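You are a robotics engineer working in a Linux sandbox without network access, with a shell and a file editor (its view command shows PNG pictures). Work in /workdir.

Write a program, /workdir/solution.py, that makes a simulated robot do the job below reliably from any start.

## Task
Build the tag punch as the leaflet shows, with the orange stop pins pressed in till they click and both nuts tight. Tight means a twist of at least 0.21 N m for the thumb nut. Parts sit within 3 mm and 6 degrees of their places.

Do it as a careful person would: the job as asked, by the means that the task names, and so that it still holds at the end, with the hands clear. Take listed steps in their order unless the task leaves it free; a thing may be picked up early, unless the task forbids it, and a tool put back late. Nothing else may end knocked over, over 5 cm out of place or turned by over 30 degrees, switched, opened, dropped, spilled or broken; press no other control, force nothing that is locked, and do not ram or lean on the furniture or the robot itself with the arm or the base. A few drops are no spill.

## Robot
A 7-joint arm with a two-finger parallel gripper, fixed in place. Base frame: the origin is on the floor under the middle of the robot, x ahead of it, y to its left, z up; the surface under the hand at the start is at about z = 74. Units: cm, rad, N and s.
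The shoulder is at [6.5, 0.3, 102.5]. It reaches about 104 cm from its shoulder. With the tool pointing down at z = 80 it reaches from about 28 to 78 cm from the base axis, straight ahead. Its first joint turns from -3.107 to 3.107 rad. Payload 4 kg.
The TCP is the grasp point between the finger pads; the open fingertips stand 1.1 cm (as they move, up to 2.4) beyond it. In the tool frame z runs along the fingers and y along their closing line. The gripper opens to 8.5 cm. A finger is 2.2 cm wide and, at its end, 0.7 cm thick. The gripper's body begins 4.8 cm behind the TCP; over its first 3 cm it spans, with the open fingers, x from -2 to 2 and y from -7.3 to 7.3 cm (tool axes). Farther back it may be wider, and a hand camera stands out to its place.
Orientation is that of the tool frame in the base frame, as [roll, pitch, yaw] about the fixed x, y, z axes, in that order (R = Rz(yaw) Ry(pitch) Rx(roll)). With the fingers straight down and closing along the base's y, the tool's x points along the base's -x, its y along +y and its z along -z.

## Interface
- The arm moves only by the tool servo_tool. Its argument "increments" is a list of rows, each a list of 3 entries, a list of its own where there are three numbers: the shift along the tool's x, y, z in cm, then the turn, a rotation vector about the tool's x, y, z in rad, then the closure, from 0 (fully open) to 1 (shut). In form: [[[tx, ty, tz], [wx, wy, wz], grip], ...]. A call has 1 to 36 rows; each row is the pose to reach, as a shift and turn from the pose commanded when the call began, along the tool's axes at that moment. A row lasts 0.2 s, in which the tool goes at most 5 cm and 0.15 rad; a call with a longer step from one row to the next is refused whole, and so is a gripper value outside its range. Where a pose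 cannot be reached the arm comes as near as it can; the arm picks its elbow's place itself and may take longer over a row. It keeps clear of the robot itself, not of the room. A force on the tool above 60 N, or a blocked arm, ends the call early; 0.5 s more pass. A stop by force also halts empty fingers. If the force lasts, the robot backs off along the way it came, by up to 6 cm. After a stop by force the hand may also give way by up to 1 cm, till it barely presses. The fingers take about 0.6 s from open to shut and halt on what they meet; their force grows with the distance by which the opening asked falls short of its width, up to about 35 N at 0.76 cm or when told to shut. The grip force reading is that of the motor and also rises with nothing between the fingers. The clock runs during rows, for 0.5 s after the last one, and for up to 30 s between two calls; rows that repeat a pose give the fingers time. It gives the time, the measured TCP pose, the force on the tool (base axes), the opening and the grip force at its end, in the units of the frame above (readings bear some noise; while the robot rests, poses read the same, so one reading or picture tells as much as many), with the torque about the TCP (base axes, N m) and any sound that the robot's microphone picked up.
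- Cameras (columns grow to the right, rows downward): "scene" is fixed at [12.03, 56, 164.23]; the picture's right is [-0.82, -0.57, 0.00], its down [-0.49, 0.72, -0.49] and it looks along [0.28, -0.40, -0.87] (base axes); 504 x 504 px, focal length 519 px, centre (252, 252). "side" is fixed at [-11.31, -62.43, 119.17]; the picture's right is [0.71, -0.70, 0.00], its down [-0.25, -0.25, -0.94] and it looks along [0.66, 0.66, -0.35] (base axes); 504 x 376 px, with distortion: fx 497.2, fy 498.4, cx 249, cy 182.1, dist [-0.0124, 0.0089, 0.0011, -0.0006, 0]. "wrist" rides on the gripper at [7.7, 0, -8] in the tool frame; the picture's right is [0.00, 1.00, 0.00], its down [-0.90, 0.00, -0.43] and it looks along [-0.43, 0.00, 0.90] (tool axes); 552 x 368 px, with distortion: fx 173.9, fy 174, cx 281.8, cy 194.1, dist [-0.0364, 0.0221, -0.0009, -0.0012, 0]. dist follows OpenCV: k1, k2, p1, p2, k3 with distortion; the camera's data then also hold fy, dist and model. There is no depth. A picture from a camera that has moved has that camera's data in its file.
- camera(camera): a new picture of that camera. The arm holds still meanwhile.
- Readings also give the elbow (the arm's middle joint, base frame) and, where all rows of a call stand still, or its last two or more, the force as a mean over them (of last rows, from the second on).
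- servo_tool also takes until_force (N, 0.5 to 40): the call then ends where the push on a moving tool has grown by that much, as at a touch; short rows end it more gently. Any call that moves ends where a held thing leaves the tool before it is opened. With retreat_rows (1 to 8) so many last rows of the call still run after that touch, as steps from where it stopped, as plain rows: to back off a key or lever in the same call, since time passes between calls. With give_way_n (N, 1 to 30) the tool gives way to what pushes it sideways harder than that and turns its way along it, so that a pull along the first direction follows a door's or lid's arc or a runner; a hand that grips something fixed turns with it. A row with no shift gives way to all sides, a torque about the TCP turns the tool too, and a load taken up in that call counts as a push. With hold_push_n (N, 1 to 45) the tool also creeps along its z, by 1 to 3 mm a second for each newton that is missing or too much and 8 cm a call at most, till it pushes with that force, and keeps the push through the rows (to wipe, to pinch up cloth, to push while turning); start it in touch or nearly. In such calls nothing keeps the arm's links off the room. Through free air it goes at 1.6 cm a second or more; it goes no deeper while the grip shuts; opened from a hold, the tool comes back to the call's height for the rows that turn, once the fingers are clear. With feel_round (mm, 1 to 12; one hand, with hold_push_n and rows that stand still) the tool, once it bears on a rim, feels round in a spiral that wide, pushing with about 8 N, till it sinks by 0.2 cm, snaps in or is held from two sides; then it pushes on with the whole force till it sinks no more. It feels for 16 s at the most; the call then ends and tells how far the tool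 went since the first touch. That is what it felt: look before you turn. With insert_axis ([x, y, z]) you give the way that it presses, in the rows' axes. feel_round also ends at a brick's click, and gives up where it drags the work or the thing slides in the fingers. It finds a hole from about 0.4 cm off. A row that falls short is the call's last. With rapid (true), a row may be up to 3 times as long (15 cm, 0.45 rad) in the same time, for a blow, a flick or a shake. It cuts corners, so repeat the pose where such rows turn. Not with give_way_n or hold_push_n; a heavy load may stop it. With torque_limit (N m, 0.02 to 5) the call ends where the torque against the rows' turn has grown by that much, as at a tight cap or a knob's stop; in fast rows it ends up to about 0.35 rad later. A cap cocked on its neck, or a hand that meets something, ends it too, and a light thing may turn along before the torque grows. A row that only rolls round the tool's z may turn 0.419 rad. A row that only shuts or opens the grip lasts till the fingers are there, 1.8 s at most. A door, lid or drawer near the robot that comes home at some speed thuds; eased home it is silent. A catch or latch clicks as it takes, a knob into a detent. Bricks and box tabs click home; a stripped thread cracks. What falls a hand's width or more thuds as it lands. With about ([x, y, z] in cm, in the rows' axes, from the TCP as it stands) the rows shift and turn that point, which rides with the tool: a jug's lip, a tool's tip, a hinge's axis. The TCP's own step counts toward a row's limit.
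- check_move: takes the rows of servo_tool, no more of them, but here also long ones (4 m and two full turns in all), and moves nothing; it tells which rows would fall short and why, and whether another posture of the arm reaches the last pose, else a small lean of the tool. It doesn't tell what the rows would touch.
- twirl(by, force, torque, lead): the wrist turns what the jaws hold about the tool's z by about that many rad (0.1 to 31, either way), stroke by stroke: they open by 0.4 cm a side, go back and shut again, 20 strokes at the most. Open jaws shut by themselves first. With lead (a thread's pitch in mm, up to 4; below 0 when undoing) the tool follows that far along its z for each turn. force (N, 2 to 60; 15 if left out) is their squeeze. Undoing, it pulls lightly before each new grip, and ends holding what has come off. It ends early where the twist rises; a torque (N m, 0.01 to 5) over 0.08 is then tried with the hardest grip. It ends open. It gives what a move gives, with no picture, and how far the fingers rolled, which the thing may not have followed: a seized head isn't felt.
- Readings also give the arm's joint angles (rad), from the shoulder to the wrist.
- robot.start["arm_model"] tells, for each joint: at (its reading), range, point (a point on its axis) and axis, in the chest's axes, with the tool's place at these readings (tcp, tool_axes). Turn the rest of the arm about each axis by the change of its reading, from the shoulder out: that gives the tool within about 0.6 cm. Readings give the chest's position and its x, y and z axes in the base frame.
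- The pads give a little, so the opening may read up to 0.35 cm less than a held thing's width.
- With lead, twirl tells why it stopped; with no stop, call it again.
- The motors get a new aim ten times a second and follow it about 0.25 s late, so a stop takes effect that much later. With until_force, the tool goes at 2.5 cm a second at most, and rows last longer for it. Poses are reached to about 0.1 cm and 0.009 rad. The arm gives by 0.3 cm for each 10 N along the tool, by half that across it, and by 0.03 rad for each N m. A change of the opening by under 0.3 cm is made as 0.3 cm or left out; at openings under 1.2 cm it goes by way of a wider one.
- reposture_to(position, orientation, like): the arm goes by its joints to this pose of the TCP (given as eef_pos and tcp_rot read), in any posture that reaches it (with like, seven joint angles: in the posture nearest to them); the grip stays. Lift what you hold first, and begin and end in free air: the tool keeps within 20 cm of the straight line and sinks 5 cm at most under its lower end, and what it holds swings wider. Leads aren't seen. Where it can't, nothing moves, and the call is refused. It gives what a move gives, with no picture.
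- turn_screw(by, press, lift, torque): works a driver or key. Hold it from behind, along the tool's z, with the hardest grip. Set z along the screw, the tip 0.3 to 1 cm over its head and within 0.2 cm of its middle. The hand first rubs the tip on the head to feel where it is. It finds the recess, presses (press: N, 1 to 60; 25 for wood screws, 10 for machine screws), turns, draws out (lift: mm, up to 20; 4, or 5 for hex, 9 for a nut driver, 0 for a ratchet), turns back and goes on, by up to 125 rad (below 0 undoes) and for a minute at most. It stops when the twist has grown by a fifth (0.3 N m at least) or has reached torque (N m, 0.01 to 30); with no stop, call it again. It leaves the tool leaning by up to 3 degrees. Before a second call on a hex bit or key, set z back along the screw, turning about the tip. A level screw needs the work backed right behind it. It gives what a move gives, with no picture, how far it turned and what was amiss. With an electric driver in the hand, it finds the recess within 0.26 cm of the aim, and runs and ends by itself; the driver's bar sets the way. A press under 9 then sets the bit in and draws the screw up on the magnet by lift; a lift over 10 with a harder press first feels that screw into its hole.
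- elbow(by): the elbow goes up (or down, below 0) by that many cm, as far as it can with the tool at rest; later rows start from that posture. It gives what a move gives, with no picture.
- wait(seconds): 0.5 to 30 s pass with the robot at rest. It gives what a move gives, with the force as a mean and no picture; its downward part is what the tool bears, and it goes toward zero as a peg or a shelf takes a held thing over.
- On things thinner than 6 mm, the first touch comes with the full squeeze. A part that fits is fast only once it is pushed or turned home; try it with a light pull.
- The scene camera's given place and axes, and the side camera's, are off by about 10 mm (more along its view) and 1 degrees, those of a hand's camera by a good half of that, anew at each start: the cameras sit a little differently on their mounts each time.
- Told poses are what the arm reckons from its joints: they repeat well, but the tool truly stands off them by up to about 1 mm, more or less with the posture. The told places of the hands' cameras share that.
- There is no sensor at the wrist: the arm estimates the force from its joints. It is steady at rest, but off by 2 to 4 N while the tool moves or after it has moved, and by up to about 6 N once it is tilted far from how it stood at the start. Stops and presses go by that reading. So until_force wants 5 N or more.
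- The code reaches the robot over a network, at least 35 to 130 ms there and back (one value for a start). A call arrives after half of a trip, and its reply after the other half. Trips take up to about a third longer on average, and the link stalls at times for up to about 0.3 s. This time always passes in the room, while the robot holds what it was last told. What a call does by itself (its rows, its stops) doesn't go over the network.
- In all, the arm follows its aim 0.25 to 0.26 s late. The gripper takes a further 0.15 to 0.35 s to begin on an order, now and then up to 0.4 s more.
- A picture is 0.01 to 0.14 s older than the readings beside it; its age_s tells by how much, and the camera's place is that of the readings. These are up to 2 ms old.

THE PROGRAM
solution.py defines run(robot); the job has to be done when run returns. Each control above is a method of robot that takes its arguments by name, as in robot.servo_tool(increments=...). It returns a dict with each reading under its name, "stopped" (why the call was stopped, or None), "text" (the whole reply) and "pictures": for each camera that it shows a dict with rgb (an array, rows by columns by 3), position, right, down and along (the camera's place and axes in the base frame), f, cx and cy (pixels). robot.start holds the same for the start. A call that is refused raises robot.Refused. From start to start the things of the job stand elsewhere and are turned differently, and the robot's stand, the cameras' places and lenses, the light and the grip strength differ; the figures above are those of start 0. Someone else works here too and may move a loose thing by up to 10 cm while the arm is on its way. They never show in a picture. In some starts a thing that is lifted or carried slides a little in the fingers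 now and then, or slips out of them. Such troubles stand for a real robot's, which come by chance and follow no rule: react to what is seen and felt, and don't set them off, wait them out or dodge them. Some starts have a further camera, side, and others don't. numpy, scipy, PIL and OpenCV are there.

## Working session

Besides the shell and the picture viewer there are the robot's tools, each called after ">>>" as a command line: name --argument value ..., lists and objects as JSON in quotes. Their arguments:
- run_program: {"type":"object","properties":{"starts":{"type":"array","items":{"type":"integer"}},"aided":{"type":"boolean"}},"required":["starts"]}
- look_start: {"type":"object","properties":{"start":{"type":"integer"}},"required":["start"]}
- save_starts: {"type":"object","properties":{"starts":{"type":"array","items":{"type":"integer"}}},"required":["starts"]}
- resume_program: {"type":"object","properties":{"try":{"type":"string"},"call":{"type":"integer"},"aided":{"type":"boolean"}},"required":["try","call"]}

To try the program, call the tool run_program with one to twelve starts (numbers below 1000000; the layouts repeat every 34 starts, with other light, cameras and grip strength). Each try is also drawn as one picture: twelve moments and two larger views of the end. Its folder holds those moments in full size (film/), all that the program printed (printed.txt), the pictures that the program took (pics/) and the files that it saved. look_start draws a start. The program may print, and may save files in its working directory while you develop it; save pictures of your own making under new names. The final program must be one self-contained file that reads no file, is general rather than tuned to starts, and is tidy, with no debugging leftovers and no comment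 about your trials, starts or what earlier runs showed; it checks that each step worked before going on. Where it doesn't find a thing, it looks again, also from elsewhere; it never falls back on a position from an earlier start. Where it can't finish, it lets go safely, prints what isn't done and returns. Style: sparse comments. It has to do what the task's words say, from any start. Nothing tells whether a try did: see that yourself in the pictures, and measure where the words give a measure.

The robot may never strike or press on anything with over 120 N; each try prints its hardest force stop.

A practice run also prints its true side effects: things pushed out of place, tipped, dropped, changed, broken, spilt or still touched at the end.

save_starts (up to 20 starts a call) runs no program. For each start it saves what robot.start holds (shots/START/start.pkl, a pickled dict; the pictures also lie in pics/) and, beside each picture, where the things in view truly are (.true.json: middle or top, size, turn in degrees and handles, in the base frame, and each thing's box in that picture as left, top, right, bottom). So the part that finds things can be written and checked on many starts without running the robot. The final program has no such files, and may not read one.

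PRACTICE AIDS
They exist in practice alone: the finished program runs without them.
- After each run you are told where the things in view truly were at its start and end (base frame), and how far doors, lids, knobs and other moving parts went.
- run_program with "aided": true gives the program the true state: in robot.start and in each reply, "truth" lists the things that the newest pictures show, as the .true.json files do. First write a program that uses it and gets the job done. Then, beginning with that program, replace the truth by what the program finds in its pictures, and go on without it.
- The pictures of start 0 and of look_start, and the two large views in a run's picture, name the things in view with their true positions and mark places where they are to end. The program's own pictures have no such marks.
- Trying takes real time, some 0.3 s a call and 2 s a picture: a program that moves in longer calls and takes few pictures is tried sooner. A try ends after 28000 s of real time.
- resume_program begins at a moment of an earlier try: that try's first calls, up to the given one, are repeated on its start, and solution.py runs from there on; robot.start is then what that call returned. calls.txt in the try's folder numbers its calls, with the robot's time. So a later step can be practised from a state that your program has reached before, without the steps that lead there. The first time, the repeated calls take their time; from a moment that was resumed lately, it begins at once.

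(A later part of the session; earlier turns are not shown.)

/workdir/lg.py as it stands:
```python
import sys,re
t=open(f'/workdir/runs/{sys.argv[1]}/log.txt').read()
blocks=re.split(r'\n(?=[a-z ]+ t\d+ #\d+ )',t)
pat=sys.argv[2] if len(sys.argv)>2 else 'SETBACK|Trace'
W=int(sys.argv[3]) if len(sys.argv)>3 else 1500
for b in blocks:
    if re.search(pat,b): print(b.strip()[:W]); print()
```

>>> run_program --starts '[21,22,24,27,28,29,30,31,32,33,8,10]' --aided true

```text
start 21: the program ran to its end; ended at 1006 s after 665 calls; force stops 0; side effects: none; picture: runs/024_start21/film.png
truly, at the start (base frame, cm): punch base middle [47.7, 51.6, 80.1], turned -39.0 degrees; die plate middle [18.6, 62.6, 75.6], turned 20.0 degrees; stripper plate middle [64.6, 22.5, 75.6], turned 50.0 degrees; punch plate middle [15.9, 69.9, 75.6], turned 20.0 degrees; head plate middle [76.7, 17.4, 74.9], turned -172.0 degrees; die button middle [55.4, 38.4, 74.9], turned -180.0 degrees; hole punch middle [75.7, 37.4, 76.4], turned -128.0 degrees; die button middle [50.7, 36.8, 74.9], turned 167.0 degrees; hole punch middle [42.9, 36.6, 76.4], turned -129.0 degrees; die button middle [23.4, 41.5, 74.9], turned -143.0 degrees; hole punch middle [48.4, 63.3, 76.4], turned 144.0 degrees; spacer collar middle [43.7, 68.8, 74.4], turned 166.0 degrees; rubber spring middle [27.2, 48.2, 75.2], turned 139.0 degrees; washer middle [34.6, 68.9, 75.3], turned -50.0 degrees; spacer collar middle [32.1, 54.8, 74.4], turned 149.0 degrees; rubber spring middle [35.5, 35.8, 75.2], turned 145.0 degrees
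truly, at the end (base frame, cm): punch base middle [47.7, 51.6, 80.1], turned -39.0 degrees; die plate middle [47.4, 51.2, 76.6], turned -39.0 degrees; stripper plate middle [47.3, 51.2, 78.2], turned -39.0 degrees; punch plate middle [47.3, 51.1, 81.4], turned -39.0 degrees; head plate middle [47.4, 51.2, 83.4], turned 141.0 degrees; die button middle [47.3, 51.2, 76.1], turned -147.0 degrees; hole punch middle [50.6, 48.6, 80.4], turned -113.0 degrees; die button middle [44.1, 53.8, 76.1], turned 100.0 degrees; hole punch middle [47.4, 51.2, 80.4], turned -122.0 degrees; die button middle [50.6, 48.5, 76.1], turned -75.0 degrees; hole punch middle [44.1, 53.8, 80.4], turned 163.0 degrees; spacer collar middle [53.4, 46.3, 77.4], turned 144.0 degrees; rubber spring middle [53.4, 46.3, 79.8], turned 130.0 degrees; washer middle [53.4, 46.3, 84.2], turned -74.0 degrees; spacer collar middle [41.3, 56.0, 77.4], turned 139.0 degrees; rubber spring middle [41.2, 56.0, 79.8], turned 155.0 degrees
Setback: the fingers met something on the way to the head plate.
Setback: the fingers met something on the way to the head plate.
Setback: the fingers met something on the way to the head plate.
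The tag punch is built.

start 22: the program ran to its end; ended at 439 s after 239 calls; force stops 0; side effects: none; picture: runs/024_start22/film.png
truly, at the start (base frame, cm): punch base middle [35.0, 44.2, 80.1], turned 35.0 degrees; die plate middle [22.6, 63.8, 75.6], turned 38.0 degrees; stripper plate middle [67.0, 21.0, 75.6], turned 47.0 degrees; punch plate middle [17.8, 69.9, 75.6], turned 38.0 degrees; head plate middle [69.3, 3.2, 74.6], turned -150.0 degrees; die button middle [30.8, 60.6, 74.9], turned 158.0 degrees; hole punch middle [49.6, 21.4, 76.4], turned -91.0 degrees; die button middle [45.8, 41.0, 74.9], turned -66.0 degrees; hole punch middle [48.0, 35.4, 76.4], turned 52.0 degrees; die button middle [63.0, 36.4, 74.9], turned 48.0 degrees; hole punch middle [53.1, 32.1, 76.4], turned -86.0 degrees; spacer collar middle [18.1, 43.9, 74.4], turned -135.0 degrees; rubber spring middle [29.5, 53.3, 75.2], turned -8.0 degrees; washer middle [39.4, 63.0, 75.3], turned -45.0 degrees; spacer collar middle [55.0, 36.8, 74.4], turned 37.0 degrees; rubber spring middle [52.3, 52.3, 75.2], turned -22.0 degrees
truly, at the end (base frame, cm): punch base middle [35.0, 44.2, 80.1], turned 35.0 degrees; die plate middle [22.6, 63.8, 75.6], turned 38.0 degrees; stripper plate middle [67.0, 21.0, 75.6], turned 47.0 degrees; punch plate middle [17.8, 69.9, 75.6], turned 38.0 degrees; head plate middle [69.3, 3.2, 74.6], turned -150.0 degrees; die button middle [35.4, 43.7, 76.1], turned 176.0 degrees; hole punch middle [49.6, 21.4, 76.4], turned -91.0 degrees; die button middle [32.0, 41.4, 76.1], turned -75.0 degrees; hole punch middle [48.0, 35.4, 76.4], turned 52.0 degrees; die button middle [62.5, 42.9, 74.9], turned 48.0 degrees;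 hole punch middle [53.1, 32.1, 76.4], turned -86.0 degrees; spacer collar middle [18.1, 43.9, 74.4], turned -135.0 degrees; rubber spring middle [29.5, 53.3, 75.2], turned -8.0 degrees; washer middle [39.4, 63.0, 75.3], turned -45.0 degrees; spacer collar middle [55.0, 36.8, 74.4], turned 37.0 degrees; rubber spring middle [52.3, 52.3, 75.2], turned -22.0 degrees
Setback: the base is not to be seen.
Setback: the die button is not where it was seen.
Setback: a die button is nowhere to be seen.
Setback: a die button is nowhere to be seen.
))
         ~~~~^^^^^^^^^^^^^^
  File "solution.py", line 1706, in _run
    return _normal(robot)
  File "solution.py", line 1636, in run
    undone = job.build()
  File "solution.py", line 1608, in build
    self.recover(seats)
    ~~~~~~~~~~~~^^^^^^^
  File "solution.py", line 1703, in recover
    if n[0] > 4: raise KeyError('enough')
                 ^^^^^^^^^^^^^^^^^^^^^^^^
KeyError: 'enough'

start 24: the program ran to its end; ended at 604 s after 372 calls; force stops 0; side effects: none; picture: runs/024_start24/film.png
truly, at the start (base frame, cm): punch base middle [34.4, 47.7, 80.1], turned -38.0 degrees; die plate middle [12.9, 63.1, 75.6], turned 41.0 degrees; stripper plate middle [52.4, 20.1, 75.6], turned 61.0 degrees; punch plate middle [7.9, 69.0, 75.6], turned 41.0 degrees; head plate middle [61.7, 12.1, 75.6], turned 78.0 degrees; die button middle [24.0, 60.0, 74.9], turned 3.0 degrees; hole punch middle [35.6, 57.9, 76.4], turned -121.0 degrees; die button middle [35.9, 32.2, 74.9], turned 36.0 degrees; hole punch middle [47.0, 52.0, 76.4], turned -110.0 degrees; die button middle [20.0, 55.0, 74.9], turned 26.0 degrees; hole punch middle [68.1, 29.9, 76.4], turned 99.0 degrees; spacer collar middle [3.5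, 54.2, 74.4], turned -106.0 degrees; rubber spring middle [16.6, 40.2, 75.2], turned 62.0 degrees; washer middle [28.1, 72.0, 75.3], turned -56.0 degrees; spacer collar middle [29.9, 38.1, 74.4], turned -167.0 degrees; rubber spring middle [25.0, 42.4, 75.2], turned -118.0 degrees
truly, at the end (base frame, cm): punch base middle [34.4, 47.5, 80.1], turned -39.0 degrees; die plate middle [29.6, 40.5, 74.4], turned 135.0 degrees; stripper plate middle [52.4, 20.1, 75.6], turned 61.0 degrees; punch plate middle [7.9, 69.0, 75.6], turned 41.0 degrees; head plate middle [61.7, 12.1, 75.6], turned 78.0 degrees; die button middle [30.8, 49.7, 76.1], turned -98.0 degrees; hole punch middle [35.6, 57.9, 76.4], turned -121.0 degrees; die button middle [37.2, 44.4, 76.1], turned -7.0 degrees; hole punch middle [47.0, 52.0, 76.4], turned -110.0 degrees; die button middle [34.0, 47.0, 76.1], turned 0.0 degrees; hole punch middle [68.1, 29.9, 76.4], turned 99.0 degrees; spacer collar middle [3.5, 54.2, 74.4], turned -106.0 degrees; rubber spring middle [16.6, 40.2, 75.2], turned 62.0 degrees; washer middle [28.1, 72.0, 75.3], turned -56.0 degrees; spacer collar middle [26.0, 33.1, 74.4], turned -154.0 degrees; rubber spring middle [23.9, 41.2, 75.2], turned -114.0 degrees
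Setback: the die button slipped out of the fingers.
Setback: the stop pin is not in its seat.
Setback: the arm stopped short of its aim.
Setback: the die plate slipped out of the fingers.
))
         ~~~~^^^^^^^^^^^^^^
  File "solution.py", line 1706, in _run
    return _normal(robot)
  File "solution.py", line 1636, in run
    undone = job.build()
  File "solution.py", line 1608, in build
    self.recover(seats)
    ~~~~~~~~~~~~^^^^^^^
  File "solution.py", line 1703, in recover
    if n[0] > 4: raise KeyError('enough')
                 ^^^^^^^^^^^^^^^^^^^^^^^^
KeyError: 'enough'

start 27: the program ran to its end; ended at 463 s after 271 calls; force stops 0; side effects: none; picture: runs/024_start27/film.png
truly, at the start (base frame, cm): punch base middle [37.5, 42.2, 80.1], turned -48.0 degrees; die plate middle [11.0, 55.7, 75.6], turned 33.0 degrees; stripper plate middle [61.6, 16.0, 75.6], turned 41.0 degrees; punch plate middle [6.8, 62.2, 75.6], turned 33.0 degrees; head plate middle [63.2, 5.0, 75.8], turned 47.0 degrees; die button middle [37.6, 30.5, 74.9], turned -150.0 degrees; hole punch middle [53.3, 47.4, 76.4], turned -62.0 degrees; die button middle [24.0, 39.3, 74.9], turned 135.0 degrees; hole punch middle [41.6, 14.4, 76.4], turned -113.0 degrees; die button middle [32.3, 26.3, 74.9], turned -33.0 degrees; hole punch middle [43.8, 46.7, 76.4], turned -83.0 degrees; spacer collar middle [20.4, 45.4, 74.4], turned 107.0 degrees; rubber spring middle [22.7, 53.9, 75.2], turned 67.0 degrees; washer middle [31.5, 63.4, 75.3], turned -29.0 degrees; spacer collar middle [58.1, 44.5, 74.4], turned -47.0 degrees; rubber spring middle [49.6, 51.1, 75.2], turned 159.0 degrees
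truly, at the end (base frame, cm): punch base middle [37.5, 42.2, 80.1], turned -48.0 degrees; die plate middle [11.0, 55.7, 75.6], turned 31.0 degrees; stripper plate middle [61.6, 16.0, 75.6], turned 41.0 degrees; punch plate middle [6.8, 62.2, 75.6], turned 33.0 degrees; head plate middle [63.2, 5.0, 75.8], turned 47.0 degrees; die button middle [38.2, 29.8, 74.8], turned 45.0 degrees; hole punch middle [53.3, 47.4, 76.4], turned -47.0 degrees; die button middle [25.1, 38.3, 74.8], turned -130.0 degrees; hole punch middle [41.6, 14.4, 76.4], turned -113.0 degrees; die button middle [22.1, 29.1, 74.9], turned -16.0 degrees; hole punch middle [38.5, 38.2, 76.7], turned -51.0 degrees; spacer collar middle [20.4, 45.4, 74.4], turned 107.0 degrees; rubber spring middle [22.7, 53.9, 75.2], turned 67.0 degrees; washer middle [31.7, 47.5, 84.1], turned -79.0 degrees; spacer collar middle [42.3, 36.0, 76.6], turned -24.0 degrees; rubber spring middle [49.6, 51.1, 75.2], turned 159.0 degrees
0 10 10

start 28: the program ran to its end; ended at 560 s after 336 calls; force stops 0; side effects: none; picture: runs/024_start28/film.png
truly, at the start (base frame, cm): punch base middle [39.7, 32.3, 80.1], turned -138.0 degrees; die plate middle [16.7, 50.9, 75.6], turned 36.0 degrees; stripper plate middle [61.5, 14.8, 75.6], turned 37.0 degrees; punch plate middle [12.1, 57.2, 75.6], turned 36.0 degrees; head plate middle [59.2, -0.2, 75.4], turned 66.0 degrees; die button middle [36.4, 16.1, 74.9], turned 99.0 degrees; hole punch middle [58.2, 39.2, 76.4], turned -133.0 degrees; die button middle [29.7, 45.1, 74.9], turned 111.0 degrees; hole punch middle [47.7, 28.2, 76.4], turned 88.0 degrees; die button middle [29.7, 14.3, 74.9], turned -10.0 degrees; hole punch middle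 [49.0, 48.4, 76.4], turned 128.0 degrees; spacer collar middle [28.9, 22.2, 74.4], turned 70.0 degrees; rubber spring middle [35.4, 64.9, 75.2], turned -56.0 degrees; washer middle [35.0, 52.9, 75.3], turned -49.0 degrees; spacer collar middle [30.3, 58.9, 74.4], turned -63.0 degrees; rubber spring middle [20.5, 36.8, 75.2], turned -136.0 degrees
truly, at the end (base frame, cm): punch base middle [39.7, 32.3, 80.1], turned -138.0 degrees; die plate middle [39.3, 32.7, 76.6], turned 42.0 degrees; stripper plate middle [61.4, 14.8, 75.6], turned 37.0 degrees; punch plate middle [12.1, 57.2, 75.6], turned 36.0 degrees; head plate middle [59.1, -0.2, 75.4], turned 66.0 degrees; die button middle [39.3, 32.7, 76.1], turned 172.0 degrees; hole punch middle [55.6, 45.3, 74.5], turned 90.0 degrees; die button middle [42.4, 35.5, 76.1], turned 110.0 degrees; hole punch middle [42.3, 31.8, 77.2], turned 87.0 degrees; die button middle [36.2, 29.9, 76.1], turned 23.0 degrees; hole punch middle [49.0, 48.4, 76.4], turned 128.0 degrees; spacer collar middle [28.9, 22.2, 74.4], turned 70.0 degrees; rubber spring middle [34.6, 49.0, 75.4], turned -121.0 degrees; washer middle [35.0, 52.9, 75.3], turned -49.0 degrees; spacer collar middle [30.3, 58.9, 74.4], turned -63.0 degrees; rubber spring middle [45.1, 38.0, 78.2], turned -105.0 degrees
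6 6 6

start 29: the program ran to its end; ended at 427 s after 260 calls; force stops 0; side effects: punch die on the floor; picture: runs/024_start29/film.png
truly, at the start (base frame, cm): punch base middle [47.4, 3.3, 80.1], turned -88.0 degrees; die plate middle [49.6, 34.4, 75.6], turned 2.0 degrees; stripper plate middle [44.0, -27.5, 75.6], turned 0.0 degrees; punch plate middle [49.4, 42.2, 75.6], turned 2.0 degrees; head plate middle [50.0, -45.8, 74.6], turned -3.0 degrees; die button middle [45.4, -12.1, 74.9], turned 129.0 degrees; hole punch middle [56.2, -7.6, 76.4], turned -141.0 degrees; die button middle [28.9, -0.4, 74.9], turned -133.0 degrees; hole punch middle [28.1, -18.8, 76.4], turned -128.0 degrees; die button middle [28.5, -4.4, 74.9], turned -112.0 degrees; hole punch middle [51.6, -12.7, 76.4], turned -5.0 degrees; spacer collar middle [33.9, 20.1, 74.4], turned -25.0 degrees; rubber spring middle [40.1, 17.4, 75.2], turned -144.0 degrees; washer middle [55.6, 26.1, 75.3], turned -120.0 degrees; spacer collar middle [57.3, -11.6, 74.4], turned -10.0 degrees; rubber spring middle [46.1, 18.5, 75.2], turned 106.0 degrees
truly, at the end (base frame, cm): punch base middle [47.4, 3.3, 80.1], turned -88.0 degrees; die plate middle [49.6, 34.4, 75.6], turned 2.0 degrees; stripper plate middle [44.1, -27.6, 75.6], turned 0.0 degrees; punch plate middle [49.4, 42.2, 75.6], turned 2.0 degrees; head plate middle [50.0, -45.8, 74.6], turned -3.0 degrees; die button middle [50.1, -9.9, 74.9], turned 117.0 degrees; hole punch middle [56.0, -7.7, 76.4], turned -123.0 degrees; die button middle [34.2, -1.8, 74.8], turned -131.0 degrees; hole punch middle [28.1, -18.8, 76.4], turned -128.0 degrees; die button middle [25.4, 19.7, 0.9], turned 4.0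 degrees; hole punch middle [49.2, -1.5, 76.7], turned 6.0 degrees; spacer collar middle [33.8, 20.2, 74.4], turned -20.0 degrees; rubber spring middle [40.1, 17.4, 75.2], turned -144.0 degrees; washer middle [54.2, 13.9, 74.2], turned -133.0 degrees; spacer collar middle [46.5, 11.1, 76.6], turned 17.0 degrees; rubber spring middle [46.1, 18.5, 75.2], turned 106.0 degrees
12 9 9

start 30: the program ran to its end; ended at 424 s after 260 calls; force stops 0; side effects: none; picture: runs/024_start30/film.png
truly, at the start (base frame, cm): punch base middle [39.8, 48.6, 80.1], turned -53.0 degrees; die plate middle [12.7, 69.7, 75.6], turned 43.0 degrees; stripper plate middle [54.6, 20.2, 75.6], turned 54.0 degrees; punch plate middle [7.4, 75.4, 75.6], turned 43.0 degrees; head plate middle [74.7, 22.3, 74.6], turned 76.0 degrees; die button middle [50.2, 51.5, 74.9], turned -1.0 degrees; hole punch middle [64.1, 30.2, 76.4], turned 40.0 degrees; die button middle [38.0, 25.0, 74.9], turned -173.0 degrees; hole punch middle [38.6, 34.2, 76.4], turned -85.0 degrees; die button middle [24.9, 46.4, 74.9], turned 80.0 degrees; hole punch middle [53.0, 48.2, 76.4], turned -123.0 degrees; spacer collar middle [31.7, 42.5, 74.4], turned -63.0 degrees; rubber spring middle [22.4, 68.2, 75.2], turned 112.0 degrees; washer middle [30.3, 71.9, 75.3], turned -51.0 degrees; spacer collar middle [32.4, 32.7, 74.4], turned -64.0 degrees; rubber spring middle [42.9, 64.8, 75.2], turned -68.0 degrees
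truly, at the end (base frame, cm): punch base middle [39.8, 48.6, 80.1], turned -53.0 degrees; die plate middle [12.7, 69.7, 75.6], turned 43.0 degrees; stripper plate middle [54.6, 20.2, 75.6], turned 54.0 degrees; punch plate middle [7.4, 75.4, 75.6], turned 43.0 degrees; head plate middle [74.7, 22.3, 74.6], turned 76.0 degrees; die button middle [50.2, 51.5, 74.9], turned -1.0 degrees; hole punch middle [47.4, 39.0, 74.5], turned 49.0 degrees; die button middle [39.2, 30.3, 74.9], turned -134.0 degrees; hole punch middle [38.8, 34.3, 76.4], turned -63.0 degrees; die button middle [29.7, 32.5, 74.8], turned 19.0 degrees; hole punch middle [53.1, 48.1, 76.4], turned -125.0 degrees; spacer collar middle [32.5, 42.2, 74.4], turned -63.0 degrees; rubber spring middle [22.4, 68.2, 75.2], turned 112.0 degrees; washer middle [30.3, 71.9, 75.3], turned -51.0 degrees; spacer collar middle [30.3, 41.3, 74.8], turned -85.0 degrees; rubber spring middle [41.0, 65.9, 75.4], turned -129.0 degrees
0 10 9

start 31: the program ran to its end; ended at 534 s after 354 calls; force stops 0; side effects: none; picture: runs/024_start31/film.png
truly, at the start (base frame, cm): punch base middle [34.0, 36.8, 80.1], turned 129.0 degrees; die plate middle [5.4, 60.8, 75.6], turned 48.0 degrees; stripper plate middle [49.0, 20.9, 75.6], turned 44.0 degrees; punch plate middle [-0.3, 66.1, 75.6], turned 48.0 degrees; head plate middle [58.5, 7.1, 74.6], turned 88.0 degrees; die button middle [18.3, 50.3, 74.9], turned 122.0 degrees; hole punch middle [49.0, 38.5, 76.4], turned 28.0 degrees; die button middle [36.1, 15.1, 74.9], turned -164.0 degrees; hole punch middle [41.4, 49.6, 76.4], turned -20.0 degrees; die button middle [16.6, 29.6, 74.9], turned 84.0 degrees; hole punch middle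 [23.1, 51.6, 76.4], turned -165.0 degrees; spacer collar middle [15.9, 73.4, 74.4], turned -158.0 degrees; rubber spring middle [11.9, 42.9, 75.2], turned 73.0 degrees; washer middle [20.3, 63.5, 75.3], turned -49.0 degrees; spacer collar middle [16.7, 56.6, 74.4], turned -167.0 degrees; rubber spring middle [16.1, 35.9, 75.2], turned 16.0 degrees
truly, at the end (base frame, cm): punch base middle [34.0, 36.8, 80.1], turned 129.0 degrees; die plate middle [34.5, 37.2, 76.6], turned 129.0 degrees; stripper plate middle [49.0, 20.9, 75.6], turned 44.0 degrees; punch plate middle [5.2, 64.6, 75.6], turned 59.0 degrees; head plate middle [58.5, 7.1, 74.6], turned 88.0 degrees; die button middle [34.5, 37.2, 76.1], turned 128.0 degrees; hole punch middle [29.4, 40.0, 77.2], turned 94.0 degrees; die button middle [31.9, 40.4, 76.1], turned 133.0 degrees; hole punch middle [41.3, 49.4, 76.4], turned -18.0 degrees; die button middle [37.1, 34.0, 76.1], turned 123.0 degrees; hole punch middle [23.1, 51.6, 76.4], turned -165.0 degrees; spacer collar middle [15.9, 73.4, 74.4], turned -158.0 degrees; rubber spring middle [11.9, 42.9, 75.2], turned 73.0 degrees; washer middle [20.3, 63.5, 75.3], turned -49.0 degrees; spacer collar middle [16.6, 56.6, 74.4], turned -167.0 degrees; rubber spring middle [37.3, 46.7, 75.4], turned 153.0 degrees
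6 7 7

start 32: the program ran to its end; ended at 624 s after 414 calls; force stops 0; side effects: none; picture: runs/024_start32/film.png
truly, at the start (base frame, cm): punch base middle [24.8, 49.6, 80.1], turned -45.0 degrees; die plate middle [-2.1, 64.4, 75.6], turned 46.0 degrees; stripper plate middle [50.5, 32.8, 75.6], turned 57.0 degrees; punch plate middle [-7.8, 69.8, 75.6], turned 46.0 degrees; head plate middle [62.2, 25.8, 75.3], turned -76.0 degrees; die button middle [9.7, 47.3, 74.9], turned 48.0 degrees; hole punch middle [19.2, 62.7, 76.4], turned 179.0 degrees; die button middle [33.5, 57.9, 74.9], turned 51.0 degrees; hole punch middle [23.0, 35.9, 76.4], turned -146.0 degrees; die button middle [7.0, 59.0, 74.9], turned -151.0 degrees; hole punch middle [32.4, 23.3, 76.4], turned 136.0 degrees; spacer collar middle [18.3, 40.1, 74.4], turned -52.0 degrees; rubber spring middle [0.8, 49.4, 75.2], turned 2.0 degrees; washer middle [9.6, 73.9, 75.3], turned -30.0 degrees; spacer collar middle [28.9, 35.0, 74.4], turned -39.0 degrees; rubber spring middle [33.7, 38.8, 75.2], turned 111.0 degrees
truly, at the end (base frame, cm): punch base middle [24.8, 49.6, 80.1], turned -45.0 degrees; die plate middle [24.4, 49.2, 76.6], turned 135.0 degrees; stripper plate middle [24.4, 49.2, 78.2], turned 135.0 degrees; punch plate middle [24.4, 49.2, 81.4], turned 135.0 degrees; head plate middle [62.2, 25.8, 75.3], turned -76.0 degrees; die button middle [24.4, 49.1, 76.1], turned 34.0 degrees; hole punch middle [27.9, 61.5, 74.5], turned 7.0 degrees; die button middle [21.5, 52.1, 76.1], turned -40.0 degrees; hole punch middle [23.1, 36.2, 76.4], turned -175.0 degrees; die button middle [27.4, 46.2, 76.1], turned -120.0 degrees; hole punch middle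 [28.8, 37.1, 74.5], turned 134.0 degrees; spacer collar middle [18.9, 54.7, 77.4], turned -90.0 degrees; rubber spring middle [29.9, 43.6, 79.8], turned -43.0 degrees; washer middle [9.6, 73.9, 75.3], turned -30.0 degrees; spacer collar middle [29.9, 43.6, 77.4], turned -122.0 degrees; rubber spring middle [18.8, 54.7, 79.8], turned 52.0 degrees
12 3 3

start 33: the program ran to its end; ended at 722 s after 479 calls; force stops 0; side effects: none; picture: runs/024_start33/film.png
truly, at the start (base frame, cm): punch base middle [35.4, 53.1, 80.1], turned -45.0 degrees; die plate middle [13.7, 68.9, 75.6], turned 36.0 degrees; stripper plate middle [58.5, 36.3, 75.6], turned 40.0 degrees; punch plate middle [9.2, 75.2, 75.6], turned 36.0 degrees; head plate middle [69.1, 25.8, 75.3], turned 66.0 degrees; die button middle [12.5, 47.0, 74.9], turned 2.0 degrees; hole punch middle [38.4, 26.3, 76.4], turned -101.0 degrees; die button middle [17.1, 49.9, 74.9], turned -120.0 degrees; hole punch middle [41.4, 21.9, 76.4], turned -2.0 degrees; die button middle [27.7, 38.0, 74.9], turned 152.0 degrees; hole punch middle [47.7, 58.9, 76.4], turned -155.0 degrees; spacer collar middle [1.1, 60.5, 74.4], turned -165.0 degrees; rubber spring middle [18.3, 43.7, 75.2], turned 83.0 degrees; washer middle [29.9, 74.2, 75.3], turned -66.0 degrees; spacer collar middle [30.4, 42.8, 74.4], turned 81.0 degrees; rubber spring middle [22.9, 51.3, 75.2], turned 49.0 degrees
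truly, at the end (base frame, cm): punch base middle [35.4, 53.1, 80.1], turned -45.0 degrees; die plate middle [35.0, 52.8, 76.6], turned 135.0 degrees; stripper plate middle [35.0, 52.7, 78.2], turned 135.0 degrees; punch plate middle [34.9, 52.7, 81.4], turned 135.0 degrees; head plate middle [69.1, 25.8, 75.3], turned 66.0 degrees; die button middle [38.0, 49.8, 76.1], turned 43.0 degrees; hole punch middle [38.4, 26.3, 76.4], turned -101.0 degrees; die button middle [35.0, 52.7, 76.1], turned -118.0 degrees; hole punch middle [44.1, 27.8, 74.5], turned 98.0 degrees; die button middle [32.1, 55.7, 76.1], turned 64.0 degrees; hole punch middle [26.6, 38.9, 74.5], turned 139.0 degrees; spacer collar middle [40.5, 47.2, 77.4], turned 150.0 degrees; rubber spring middle [40.5, 47.2, 79.8], turned 56.0 degrees; washer middle [29.9, 74.2, 75.3], turned -66.0 degrees; spacer collar middle [29.5, 58.2, 77.4], turned 57.0 degrees; rubber spring middle [29.5, 58.2, 79.8], turned 19.0 degrees
12 5 4

start 8: the program ran to its end; ended at 686 s after 436 calls; force stops 0; side effects: none; picture: runs/024_start8/film.png
truly, at the start (base frame, cm): punch base middle [39.1, 48.3, 80.1], turned -42.0 degrees; die plate middle [18.0, 72.6, 75.6], turned 42.0 degrees; stripper plate middle [61.2, 27.7, 75.6], turned 53.0 degrees; punch plate middle [12.7, 78.4, 75.6], turned 42.0 degrees; head plate middle [60.1, 11.8, 74.6], turned -168.0 degrees; die button middle [24.5, 63.7, 74.9], turned -1.0 degrees; hole punch middle [27.3, 47.0, 76.4], turned 76.0 degrees; die button middle [23.9, 48.9, 74.9], turned 61.0 degrees; hole punch middle [34.3, 28.9, 76.4], turned 92.0 degrees; die button middle [48.9, 21.5, 74.9], turned 47.0 degrees; hole punch middle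 [46.4, 18.1, 76.4], turned -57.0 degrees; spacer collar middle [47.6, 54.0, 74.4], turned 60.0 degrees; rubber spring middle [15.5, 46.6, 75.2], turned -13.0 degrees; washer middle [26.9, 71.3, 75.3], turned -42.0 degrees; spacer collar middle [53.6, 49.4, 74.4], turned -54.0 degrees; rubber spring middle [26.6, 55.5, 75.2], turned -79.0 degrees
truly, at the end (base frame, cm): punch base middle [39.1, 48.3, 80.1], turned -42.0 degrees; die plate middle [38.7, 47.9, 76.6], turned 138.0 degrees; stripper plate middle [38.7, 47.9, 78.2], turned 138.0 degrees; punch plate middle [12.7, 78.4, 75.6], turned 42.0 degrees; head plate middle [60.1, 11.8, 74.6], turned -168.0 degrees; die button middle [38.7, 47.9, 76.1], turned -2.0 degrees; hole punch middle [27.3, 47.1, 76.4], turned 67.0 degrees; die button middle [35.6, 50.7, 76.1], turned -70.0 degrees; hole punch middle [34.3, 28.9, 76.4], turned 92.0 degrees; die button middle [41.7, 45.1, 76.1], turned 82.0 degrees; hole punch middle [46.2, 18.2, 76.4], turned -35.0 degrees; spacer collar middle [32.9, 53.1, 77.4], turned 63.0 degrees; rubber spring middle [15.5, 46.6, 75.2], turned -13.0 degrees; washer middle [30.2, 61.2, 74.2], turned -176.0 degrees; spacer collar middle [44.4, 42.6, 77.4], turned -60.0 degrees; rubber spring middle [26.5, 55.4, 75.2], turned -73.0 degrees
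9 7 6

start 10: the program ran to its end; ended at 654 s after 418 calls; force stops 0; side effects: none; picture: runs/024_start10/film.png
truly, at the start (base frame, cm): punch base middle [44.8, 46.9, 80.1], turned -48.0 degrees; die plate middle [15.0, 71.3, 75.6], turned 40.0 degrees; stripper plate middle [60.6, 27.8, 75.6], turned 43.0 degrees; punch plate middle [10.0, 77.2, 75.6], turned 40.0 degrees; head plate middle [71.8, 27.0, 75.7], turned 31.0 degrees; die button middle [29.0, 50.5, 74.9], turned 14.0 degrees; hole punch middle [60.4, 9.9, 76.4], turned 126.0 degrees; die button middle [29.7, 41.4, 74.9], turned 57.0 degrees; hole punch middle [43.2, 36.6, 76.4], turned 111.0 degrees; die button middle [26.2, 35.9, 74.9], turned 123.0 degrees; hole punch middle [61.2, 48.0, 76.4], turned 79.0 degrees; spacer collar middle [24.2, 58.4, 74.4], turned -104.0 degrees; rubber spring middle [52.0, 54.2, 75.2], turned 56.0 degrees; washer middle [32.0, 73.3, 75.3], turned -31.0 degrees; spacer collar middle [20.4, 51.3, 74.4], turned 114.0 degrees; rubber spring middle [29.6, 82.1, 75.2], turned 42.0 degrees
truly, at the end (base frame, cm): punch base middle [44.8, 46.9, 80.1], turned -48.0 degrees; die plate middle [44.4, 46.5, 76.6], turned 132.0 degrees; stripper plate middle [44.4, 46.5, 78.2], turned 133.0 degrees; punch plate middle [35.5, 62.1, 74.6], turned 76.0 degrees; head plate middle [71.8, 27.0, 75.7], turned 31.0 degrees; die button middle [44.4, 46.5, 76.1], turned 26.0 degrees; hole punch middle [60.5, 10.0, 76.4], turned 119.0 degrees; die button middle [41.5, 49.6, 76.1], turned -37.0 degrees; hole punch middle [41.8, 49.4, 79.4], turned 148.0 degrees; die button middle [47.2, 43.4, 76.1], turned 175.0 degrees; hole punch middle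 [60.0, 46.8, 76.4], turned 79.0 degrees; spacer collar middle [39.1, 52.3, 77.4], turned -136.0 degrees; rubber spring middle [52.0, 54.2, 75.2], turned 56.0 degrees; washer middle [32.6, 73.0, 74.5], turned -19.0 degrees; spacer collar middle [49.6, 40.8, 77.4], turned 89.0 degrees; rubber spring middle [29.7, 82.1, 75.2], turned 41.0 degrees
9 7 6
```

```bash
cd /workdir; python3 lg.py 024_start21 'head plate t' 1200 | cut -c1-400 | grep -v "made out\|leads\|pin block\|^base"; echo ======; python3 lg.py 024_start22 'die button t' 900 | cut -c1-330 | grep -v "made out.*-> -\?0.[0-4]" | head -50
```

```text
head plate t573 #408 at [76.6 17.2 74.4] lean 0.1/0.1 along 0.2 gap 0.70 twist -0.1 [1.00 [ 0.04  0.18 -0.27]] [0.93 [-0.02  0.01  0.11]] 
  SETBACK #416 the fingers met something on the way to the head plate ['mean force: [-2.17, -2.55, 4.09]']

head plate t584 #416 base [0.78, 0.78] [47.284 51.124 73.996] -0.674

  search at [76.7 17.3 75. ] #448
at [76.6 17.5 74.3] lean 0.4/0.4 along 0.5 gap 0.70 twist -0.1 [0.98 [ 0.06  0.07 -0.07]] [0.91 [ 0.01 -0.2   0.02]] 
  SETBACK #464 the fingers met something on the way to the head plate ['mean force: [-1.98, -1.74, 5.74]']

head plate t680 #464 base [0.76, 0.75] [47.255 51.153 74.007] -0.673

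  search at [76.7 17.4 75. ] #496
at [76.6 17.5 74.3] lean 0.1/0.1 along 0.2 gap 0.70 twist -0.1 [0.98 [-0.01  0.02 -0.21]] [0.95 [ 0.01 -0.04  0.08]] 
  SETBACK #512 the fingers met something on the way to the head plate ['mean force: [0.17, -2.19, 4.96]']

head plate t779 #512 base [0.75, 0.75] [47.291 51.147 73.99 ] -0.674

  search at [76.8 17.4 74.9] #544
at [76.7 17.5 74.3] lean 0.4/0.4 along 0.5 gap 0.70 twist -0.1 [1.00 [ 0.07 -0.09 -0.05]] [0.88 [-0.01  0.04  0.02]] [0.87 [ 0.01 -0.09  0.05]] open 4.0 held [-0.11  0.    0.24]
  spin 0.00 twist -1.6 hold[0.90 [ 0.15 -0.08  0.  ] [-0.014 -0.004  0.003] | 0.90 [ 0.13 -0.1   0.13] 0.01] base[0.82 [-0.05  0.05] 0.001] (0.4 0.9 -2.6 F-2)->10.23 F[ 1. -2. -3.] (0.3 0.1 -2.6 F-2)->8.82 F[-0. -3. -3.] seen[0.92 1.00 [-0.02 -0.03  0.01]]

======
die button t0 #0 unwind [-0.483, 0.443, -1.037, 1.398, 0.379, 1.511, 2.611]
base [0.08, 0.07, 0.24, 0.24, 0.2, 0.14, 0.2, 0.18, 0.2, 0.21] [78.973 45.884 74.   ] 1.079

  SETBACK #24 the base is not to be seen []

die button t38 #24 base [0.92, 0.44, 0.21, 0.24, 0.22, 0.18, 0.22, 0.23, 0.2, 0.18] [35.375 43.754 73.984] 0.603
   pin block 0.94;   die plate 1.00 0.59;   stripper plate 1.00;   punch plate 0.77 0.26;   head plate 0.51;   die button 0.81 0.81 0.73 0.43;   stop pin 0.89 0.93;   spacer collar 1.00 0.91 0.38;   rubber spring 0.98 0.92;   hole punch 0.97 0.98 0.96 0.57;   washer 0.83 0.82 0.33;   thumb nut 0.99 0.88;clutter 203
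base[0.93 [-0.02  0.05] 0.002] mount [ 0.395 -0.517 -1.537] [-0.016  0.003 -0.006]
at [45.8 41.  74. ] lean 0.0/0.0 along 0.0 gap 0.70 twist 0.2 [0.85 [-0.06  0.05  0.  ]] [0.73 [-0.01  0.    0.  ]] [0.55 [-0.01  0.01  0.  ]] open 1.56 held [ 0.04  0.   -0.03]
  spin 0.26 twist -0.1 hold[0.33 [-0.04  0.04 -0.  ] [-0.004  0.009  0.   ] | 0.35 [0.31 0.01 0.44] -0.19] base[0.92 [-0.01  0.01] 0.001] base[0.97 [-0.01 -0.01] -0.001] (0.4 -0.0 -3.6 F-0)->1.61 F[1. 1. 0.] s

die button t149 #77 at [30.9 60.7 74. ] lean 0.0/0.0 along 0.0 gap 0.70 twist 0.1 [0.87 [-0.09 -0.    0.  ]] [0.72 [ 0.01  0.02 -0.  ]] [0.53 [-0.01 -0.01  0.  ]] open 1.59 held [-0.02  0.   -0.02]
  spin 1.05 twist 0.7 hold[0.40 [-0.08  0.06 -0.  ] [ 0.003  0.007 -0.   ] | 0.38 [-0.07  0.06  0.06] 0.05] base[0.94 [ 0.01 -0.02] 0.000] base[0.92 [-0.03  0.03] 0.000] (-0.8 -0.1 -2.5 F0)->1.61 F[2. 0. 0.] seen[0.73 1.00 [-0.    0.   -0.04]]

die button t176 #99 at [62.9 36.4 74. ] lean 0.0/0.0 along 0.0 gap 0.70 twist 1.5 [0.69 [-0.07  0.02  0.  ]] [0.34 [-0. -0.  0.]] 
  SETBACK #104 the die button is not where it was seen []

die button t184 #104 base [0.94] [35.336 43.777 74.   ] 0.604
   pin block 0.26 0.08;   die plate;   stripper plate 1.00;   punch plate;   head plate 0.99 0.48;   die button;   stop pin;   spacer collar 0.36;   rubber spring 0.44 0.38 0.42;   hole punch 0.37 0.14;   washer 0.37;   thumb nut;clutter 1030
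base[0.94 [-0.01 -0.  ] -0.000] mount [ 0.395 -0.517 -1.537] [-0.016  0.003 -0.006]
leads [(0.6, array([110.7,  36.9,  79.3])), (0.56, array([110.7,  38.4,  78.3])), (0.54, array([110.7,  40.4,  76.8])), (0.52, array([110.7,  41.9,  75.8])), (0.52, array([108.4,  38.2,  79.8])), (0.51, array([106.2,  40.4,  79.8])), (0.51, array([108.4,  40.2,  78.3])), (0.46, array([110.7,  43.9,  74.3]))]

  search at [62.9 36.4 74.9] #135

  search at [110.7  36.9  79.3] #143

  search at [106.2  40.4  79.8] #147
  

die button t292 #159 base [0.93] [35.331 43.78  74.018] 0.604
   pin block 0.15 0.11;   die plate 0.45 0.35;   stripper plate 0.99;   punch plate 0.29;   head plate 0.98 0.43;   die button 0.27 0.26;   stop pin 0.29;   spacer collar 0.24;   rubber spring 0.43 0.34;   hole punch 1.00 0.41 0.40 0.33;   washer 0.43 0.32 0.35;   thumb nut;clutter 1020
base[0.93 [-0.01 -0.  ] 0.001] mount [ 0.395 -0.517 -1.537] [-0.016  0.003 -0.006]
leads [(0.5, array([82.7, 49.8, 79.8])), (0.2, array([70. , 28.5, 75.3])), (0.17, array([74.7, 20. , 74.8])), (0.17, array([72.2, 22.5, 74.3])), (0.15, array([71.2, 33. , 74.3])), (0.13, array([73.7, 24. , 75.8])), (0.12, array([71.5, 20. , 77.3])), (0.12, array([73.2, 39.5, 74.3]))]

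  search at [35.  44.3 75.1] #191

  search at [82.7 49.8 79.8] #199
   made out 0.52 [87.6 48.  79.8]

die button t439 #239 Traceback (most recent call last):
  File "solution.py", line 1689, in run
    try: _run(_Tape(robot))
         ~~~~^^^^^^^^^^^^^^
  File "solution.py", line 1706, in _run
    return _normal(robot)
  File "solution.py", line 1636, in run
    undone = job.build()
  File "solution.py", line 1608, in build
    self.recover(seats)
    ~~~~~~~~~~~~^^^^^^^
```

```bash
cd /workdir && python3 lg.py 024_start24 'SETBACK|search|set down|SLID' 1700 | cut -c1-700 | grep -v "made out.*-> -\?0.[0-4]\|leads\|pin block\|^base\|File\|^  *[~a-z_]*(\|\^\^" | head -40
```

```text
die button t0 #0 base [0.46, 0.89, 0.24, 0.31, 0.22, 0.22, 0.2, 0.19, 0.33, 0.29] [33.931 47.165 73.978] -0.662
at [35.7 32.2 74. ] lean 0.0/0.0 along 0.0 gap 0.70 twist -0.0 [0.84 [0.01 0.07 0.  ]] [0.70 [-0.02 -0.01  0.  ]] [0.57 [0.01 0.   0.  ]] open 1.57 held [ 0.01  0.   -0.02]
  spin 0.26 twist -1.5 {#41 heard: thud stopped in row 7: the held thing left the tool; the commanded pose is now the measured one} 
  SETBACK #42 the die button slipped out of the fingers ['mean force: [-0.3, 0.12, -1.42]']

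die button t90 #42 base [0.86, 0.86] [33.932 47.258 73.938] -0.661

  search at [19.9 55.1 74.9] #74
   made out 0.91 [23.7 59.8 75.3] -> 0.86 [23.92 59.98 74.9 ] [0. 0. 1.]
   made out 0.84 [19.8 55.  75.8] -> 0.75 [19.92 55.03 74.91] [ 0. -0.  1.]

  search at [23.9 60.  74.9] #82

  search at [35.5 33.6 90.8] #90
   made out 0.80 [37.8 31.6 75.3] -> 0.76 [38.02 31.74 74.94] [-0.95  0.31  0.07]
at [23.9 60.  74. ] lean 0.0/0.0 along 0.0 gap 0.70 twist 0.0 [0.82 [0.04 0.   0.  ]] [0.74 [-0.    

die button t271 #145 at [38.9 31.5 74.9] lean 0.4/1.1 along 0.4 gap 0.70 twist 2.0 [0.64 [-0.01 -0.04 -0.05]] [0.63 [-0.01 -0.03 -0.09]] [0.54 [-0.02  0.   -0.01]] open 1.57 held [ 0.05  0.   -0.09]

  set down at [14. 49. 74.] tilt 0.0 twist -1.4 hold[0.52 [-0.04  0.01  0.  ] [-0.007  0.014  0.   ] | 0.80 [ 0.01  0.02 -0.27] 0.12] SLID down -0.23 F[-2. -1.  7.]
at [14. 49. 74.] lean 0.0/0.0 along 0.0 gap 0.70 twist -0.1 [0.84 [-0.08  0.13  0.  ]] [0.77 [-0.    0.01  0.  ]] [0.64 [ 0.01 -0.    0.  ]] open 1.61 held [-0.01  0.    0.03]
  spin 2.88 twist 1.3 hold[0.33 [-0.13 -0.   -0.  ] [ 0.003  0.008 -0.   ] | 0.32 [-0.13 -0.    0.05] 0.06] base[0.88 [0.07 0.02] -0.000] base[0.82 [ 0.   -0.03] -0.000] (-0.0 -0.3 -1.2 F3)(-0.2 0.1 -3.4 F-1)->1.65 F[-0.  0. -0.] seen[0.57 1.00 [ 0.    0.02 -0.04]]

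stop pin t382 #222 at [57.3 39.3 77.6] lean 0.0/0.0 along 0.0 gap 0.70 twist -0.1 [0.73 [ 0.05  0.03 -0.  ]] [0.71 [ 0.    0.01 -0.  ]] [0.65 [-0.    0.02 -0.  ]] open 1.4 held [ 0.02  0.   -0.01]
  spin 1.57 twist -0.1 hold[0.73 [-0.04  0.04  0.  ] [-0.     0.014  0.   ] | 0.76 [-0.07  0.04 -0.03] 0.02] base[0.93 [-0.02 -0.03] -0.001] base[0.99 [-0.01  0.01] -0.000] <0.07 0.05 -0.12 F[2. 0. 1.]><0.07 0.06 -0.18 F[ 1. -0.  6.]><0.07 0.05 -0.21 F[1. 0. 9.]><0.05 0.04 -0.33 F[ 2.  1. 11.]><0.04 0.04 -0.36 F[ 2. -0. 15.]><0.04 0.01 -0.38 F[ 2.  0. 17.]><0.04 0.01 -0.42 F[ 1. -1. 20.]><0.05 0.05 -0.47 F[ 0. -2. 24.]><0.06 0.05 -0.55 F[ 0. -2. 26.]>(1.5 -0.2 -5.5 F29)seen[0.76 0.93 [ 0.01  0.01 -0.28]] <-0.03 -0.02 0.58 F[ 0.  0. -0.]><-0.01 -0.00 0.29 F[ 2.  1. -0.]><0.01 0.02 0.26 F[ 1. -0.  2.]><0.01 0.02 0.26 F[-0. -2.  7.]><0.01 0.02 0.26 F[-1. -3. 10.]><0.01 0.01 0.26 F[-1. -3. 15.]>
  SETBACK #269 the stop pin is not in its seat []

stop pin t438 #269 base [0.85, 0.83] [33.939 47.278 73.974] -0.661

  search at [39.3 47.7 74. ] #300
   made out 0.90 [39.2 47.6 77.3] -> 0.86 [39.4  47.7  77.06] [-0. -0.  1.]
at [39.4 47.7 75.4] lean 0.0/0.0 along 0.0 gap 0.70 twist 0.1 [0.95 [-0.01 -0.03  0.  ]] [0.78 [0.03 0.06 0.  ]] [0.76 [0.01 0.02 0.  ]] open 1.4 held [-0.03  0.    0.  ]
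{#318 heard: pop}   spin 1.57 twist -0.1 hold[0.79 [-0.06  0.03  0.  ] [-0.     0.019  0.   ] | 0.79 [-0.07  0.03 -0.01] 0.02] base[0.85 [ 0.07 -0.23] -0.019] base[0.99 [-0.01  0.02] -0.007] <0.02 -0.01 -0.15 F[-2. -2.  3.]><0.02 -0.01 -0.19 F[-3. -3.  6.]><0.01 -0.03 -0.22 F[-2. -4.  9.]><0.01 0.01 -0.35 F[-4. -3. 10.]><0.03 0.03 -0.38 F[-4. -3. 14.]><0.04 0.04 -0.39 F[-4. -2. 16.]><0.07 0.05 -0.40 F[-3. -2. 19.]><0.08 0.06 -0.44 F[-3. -2. 22.]><0.11 0.07 -0.63 F[ 0. -2. 22.]><0.08 0.07 -0.77 F[ 0. -0. 22.]><0.09 0.06 -0.98 F[ 2. -0. 23.]>(1.9 -0.3 -9.8 F28)seen[0.69 1.00 [ 0.02  0.01 -0.22]] <0.05 0.07 0.54 F[ 0.  1. -0.]><-0.01 -0.02 0.29 F[-0.  2. -1.]><0.01 -0.01 0.27 F[-1.  1.  3

die plate t582 #358 at [12.7 63.2 75.2] lean 0.0/0.0 along 0.0 gap 0.70 twist -0.8 [1.00 [ 0.05 -0.05  0.  ]] [1.00 [ 0.02 -0.03 -0.  ]] [0.95 [-0.    0.03  0.01]] open 3.99 held [0.02 0.   0.02]
  spin 3.14 twist 1.4 hold[0.67 [-0.04  0.03  0.  ] [-0.004 -0.002  0.004] | 0.67 [-0.04  0.03  0.02] -0.00] base[0.88 [0.03 0.02] -0.002] {#371 stopped in row 3: the held thing left the tool; the commanded pose is now the measured one} 
  SETBACK #371 the arm stopped short of its aim ['stopped in row 3: the held thing left the tool; the commanded pose is now the measured one']

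die plate t603 #371 
  SETBACK #372 the die plate slipped out of the fingers []
```

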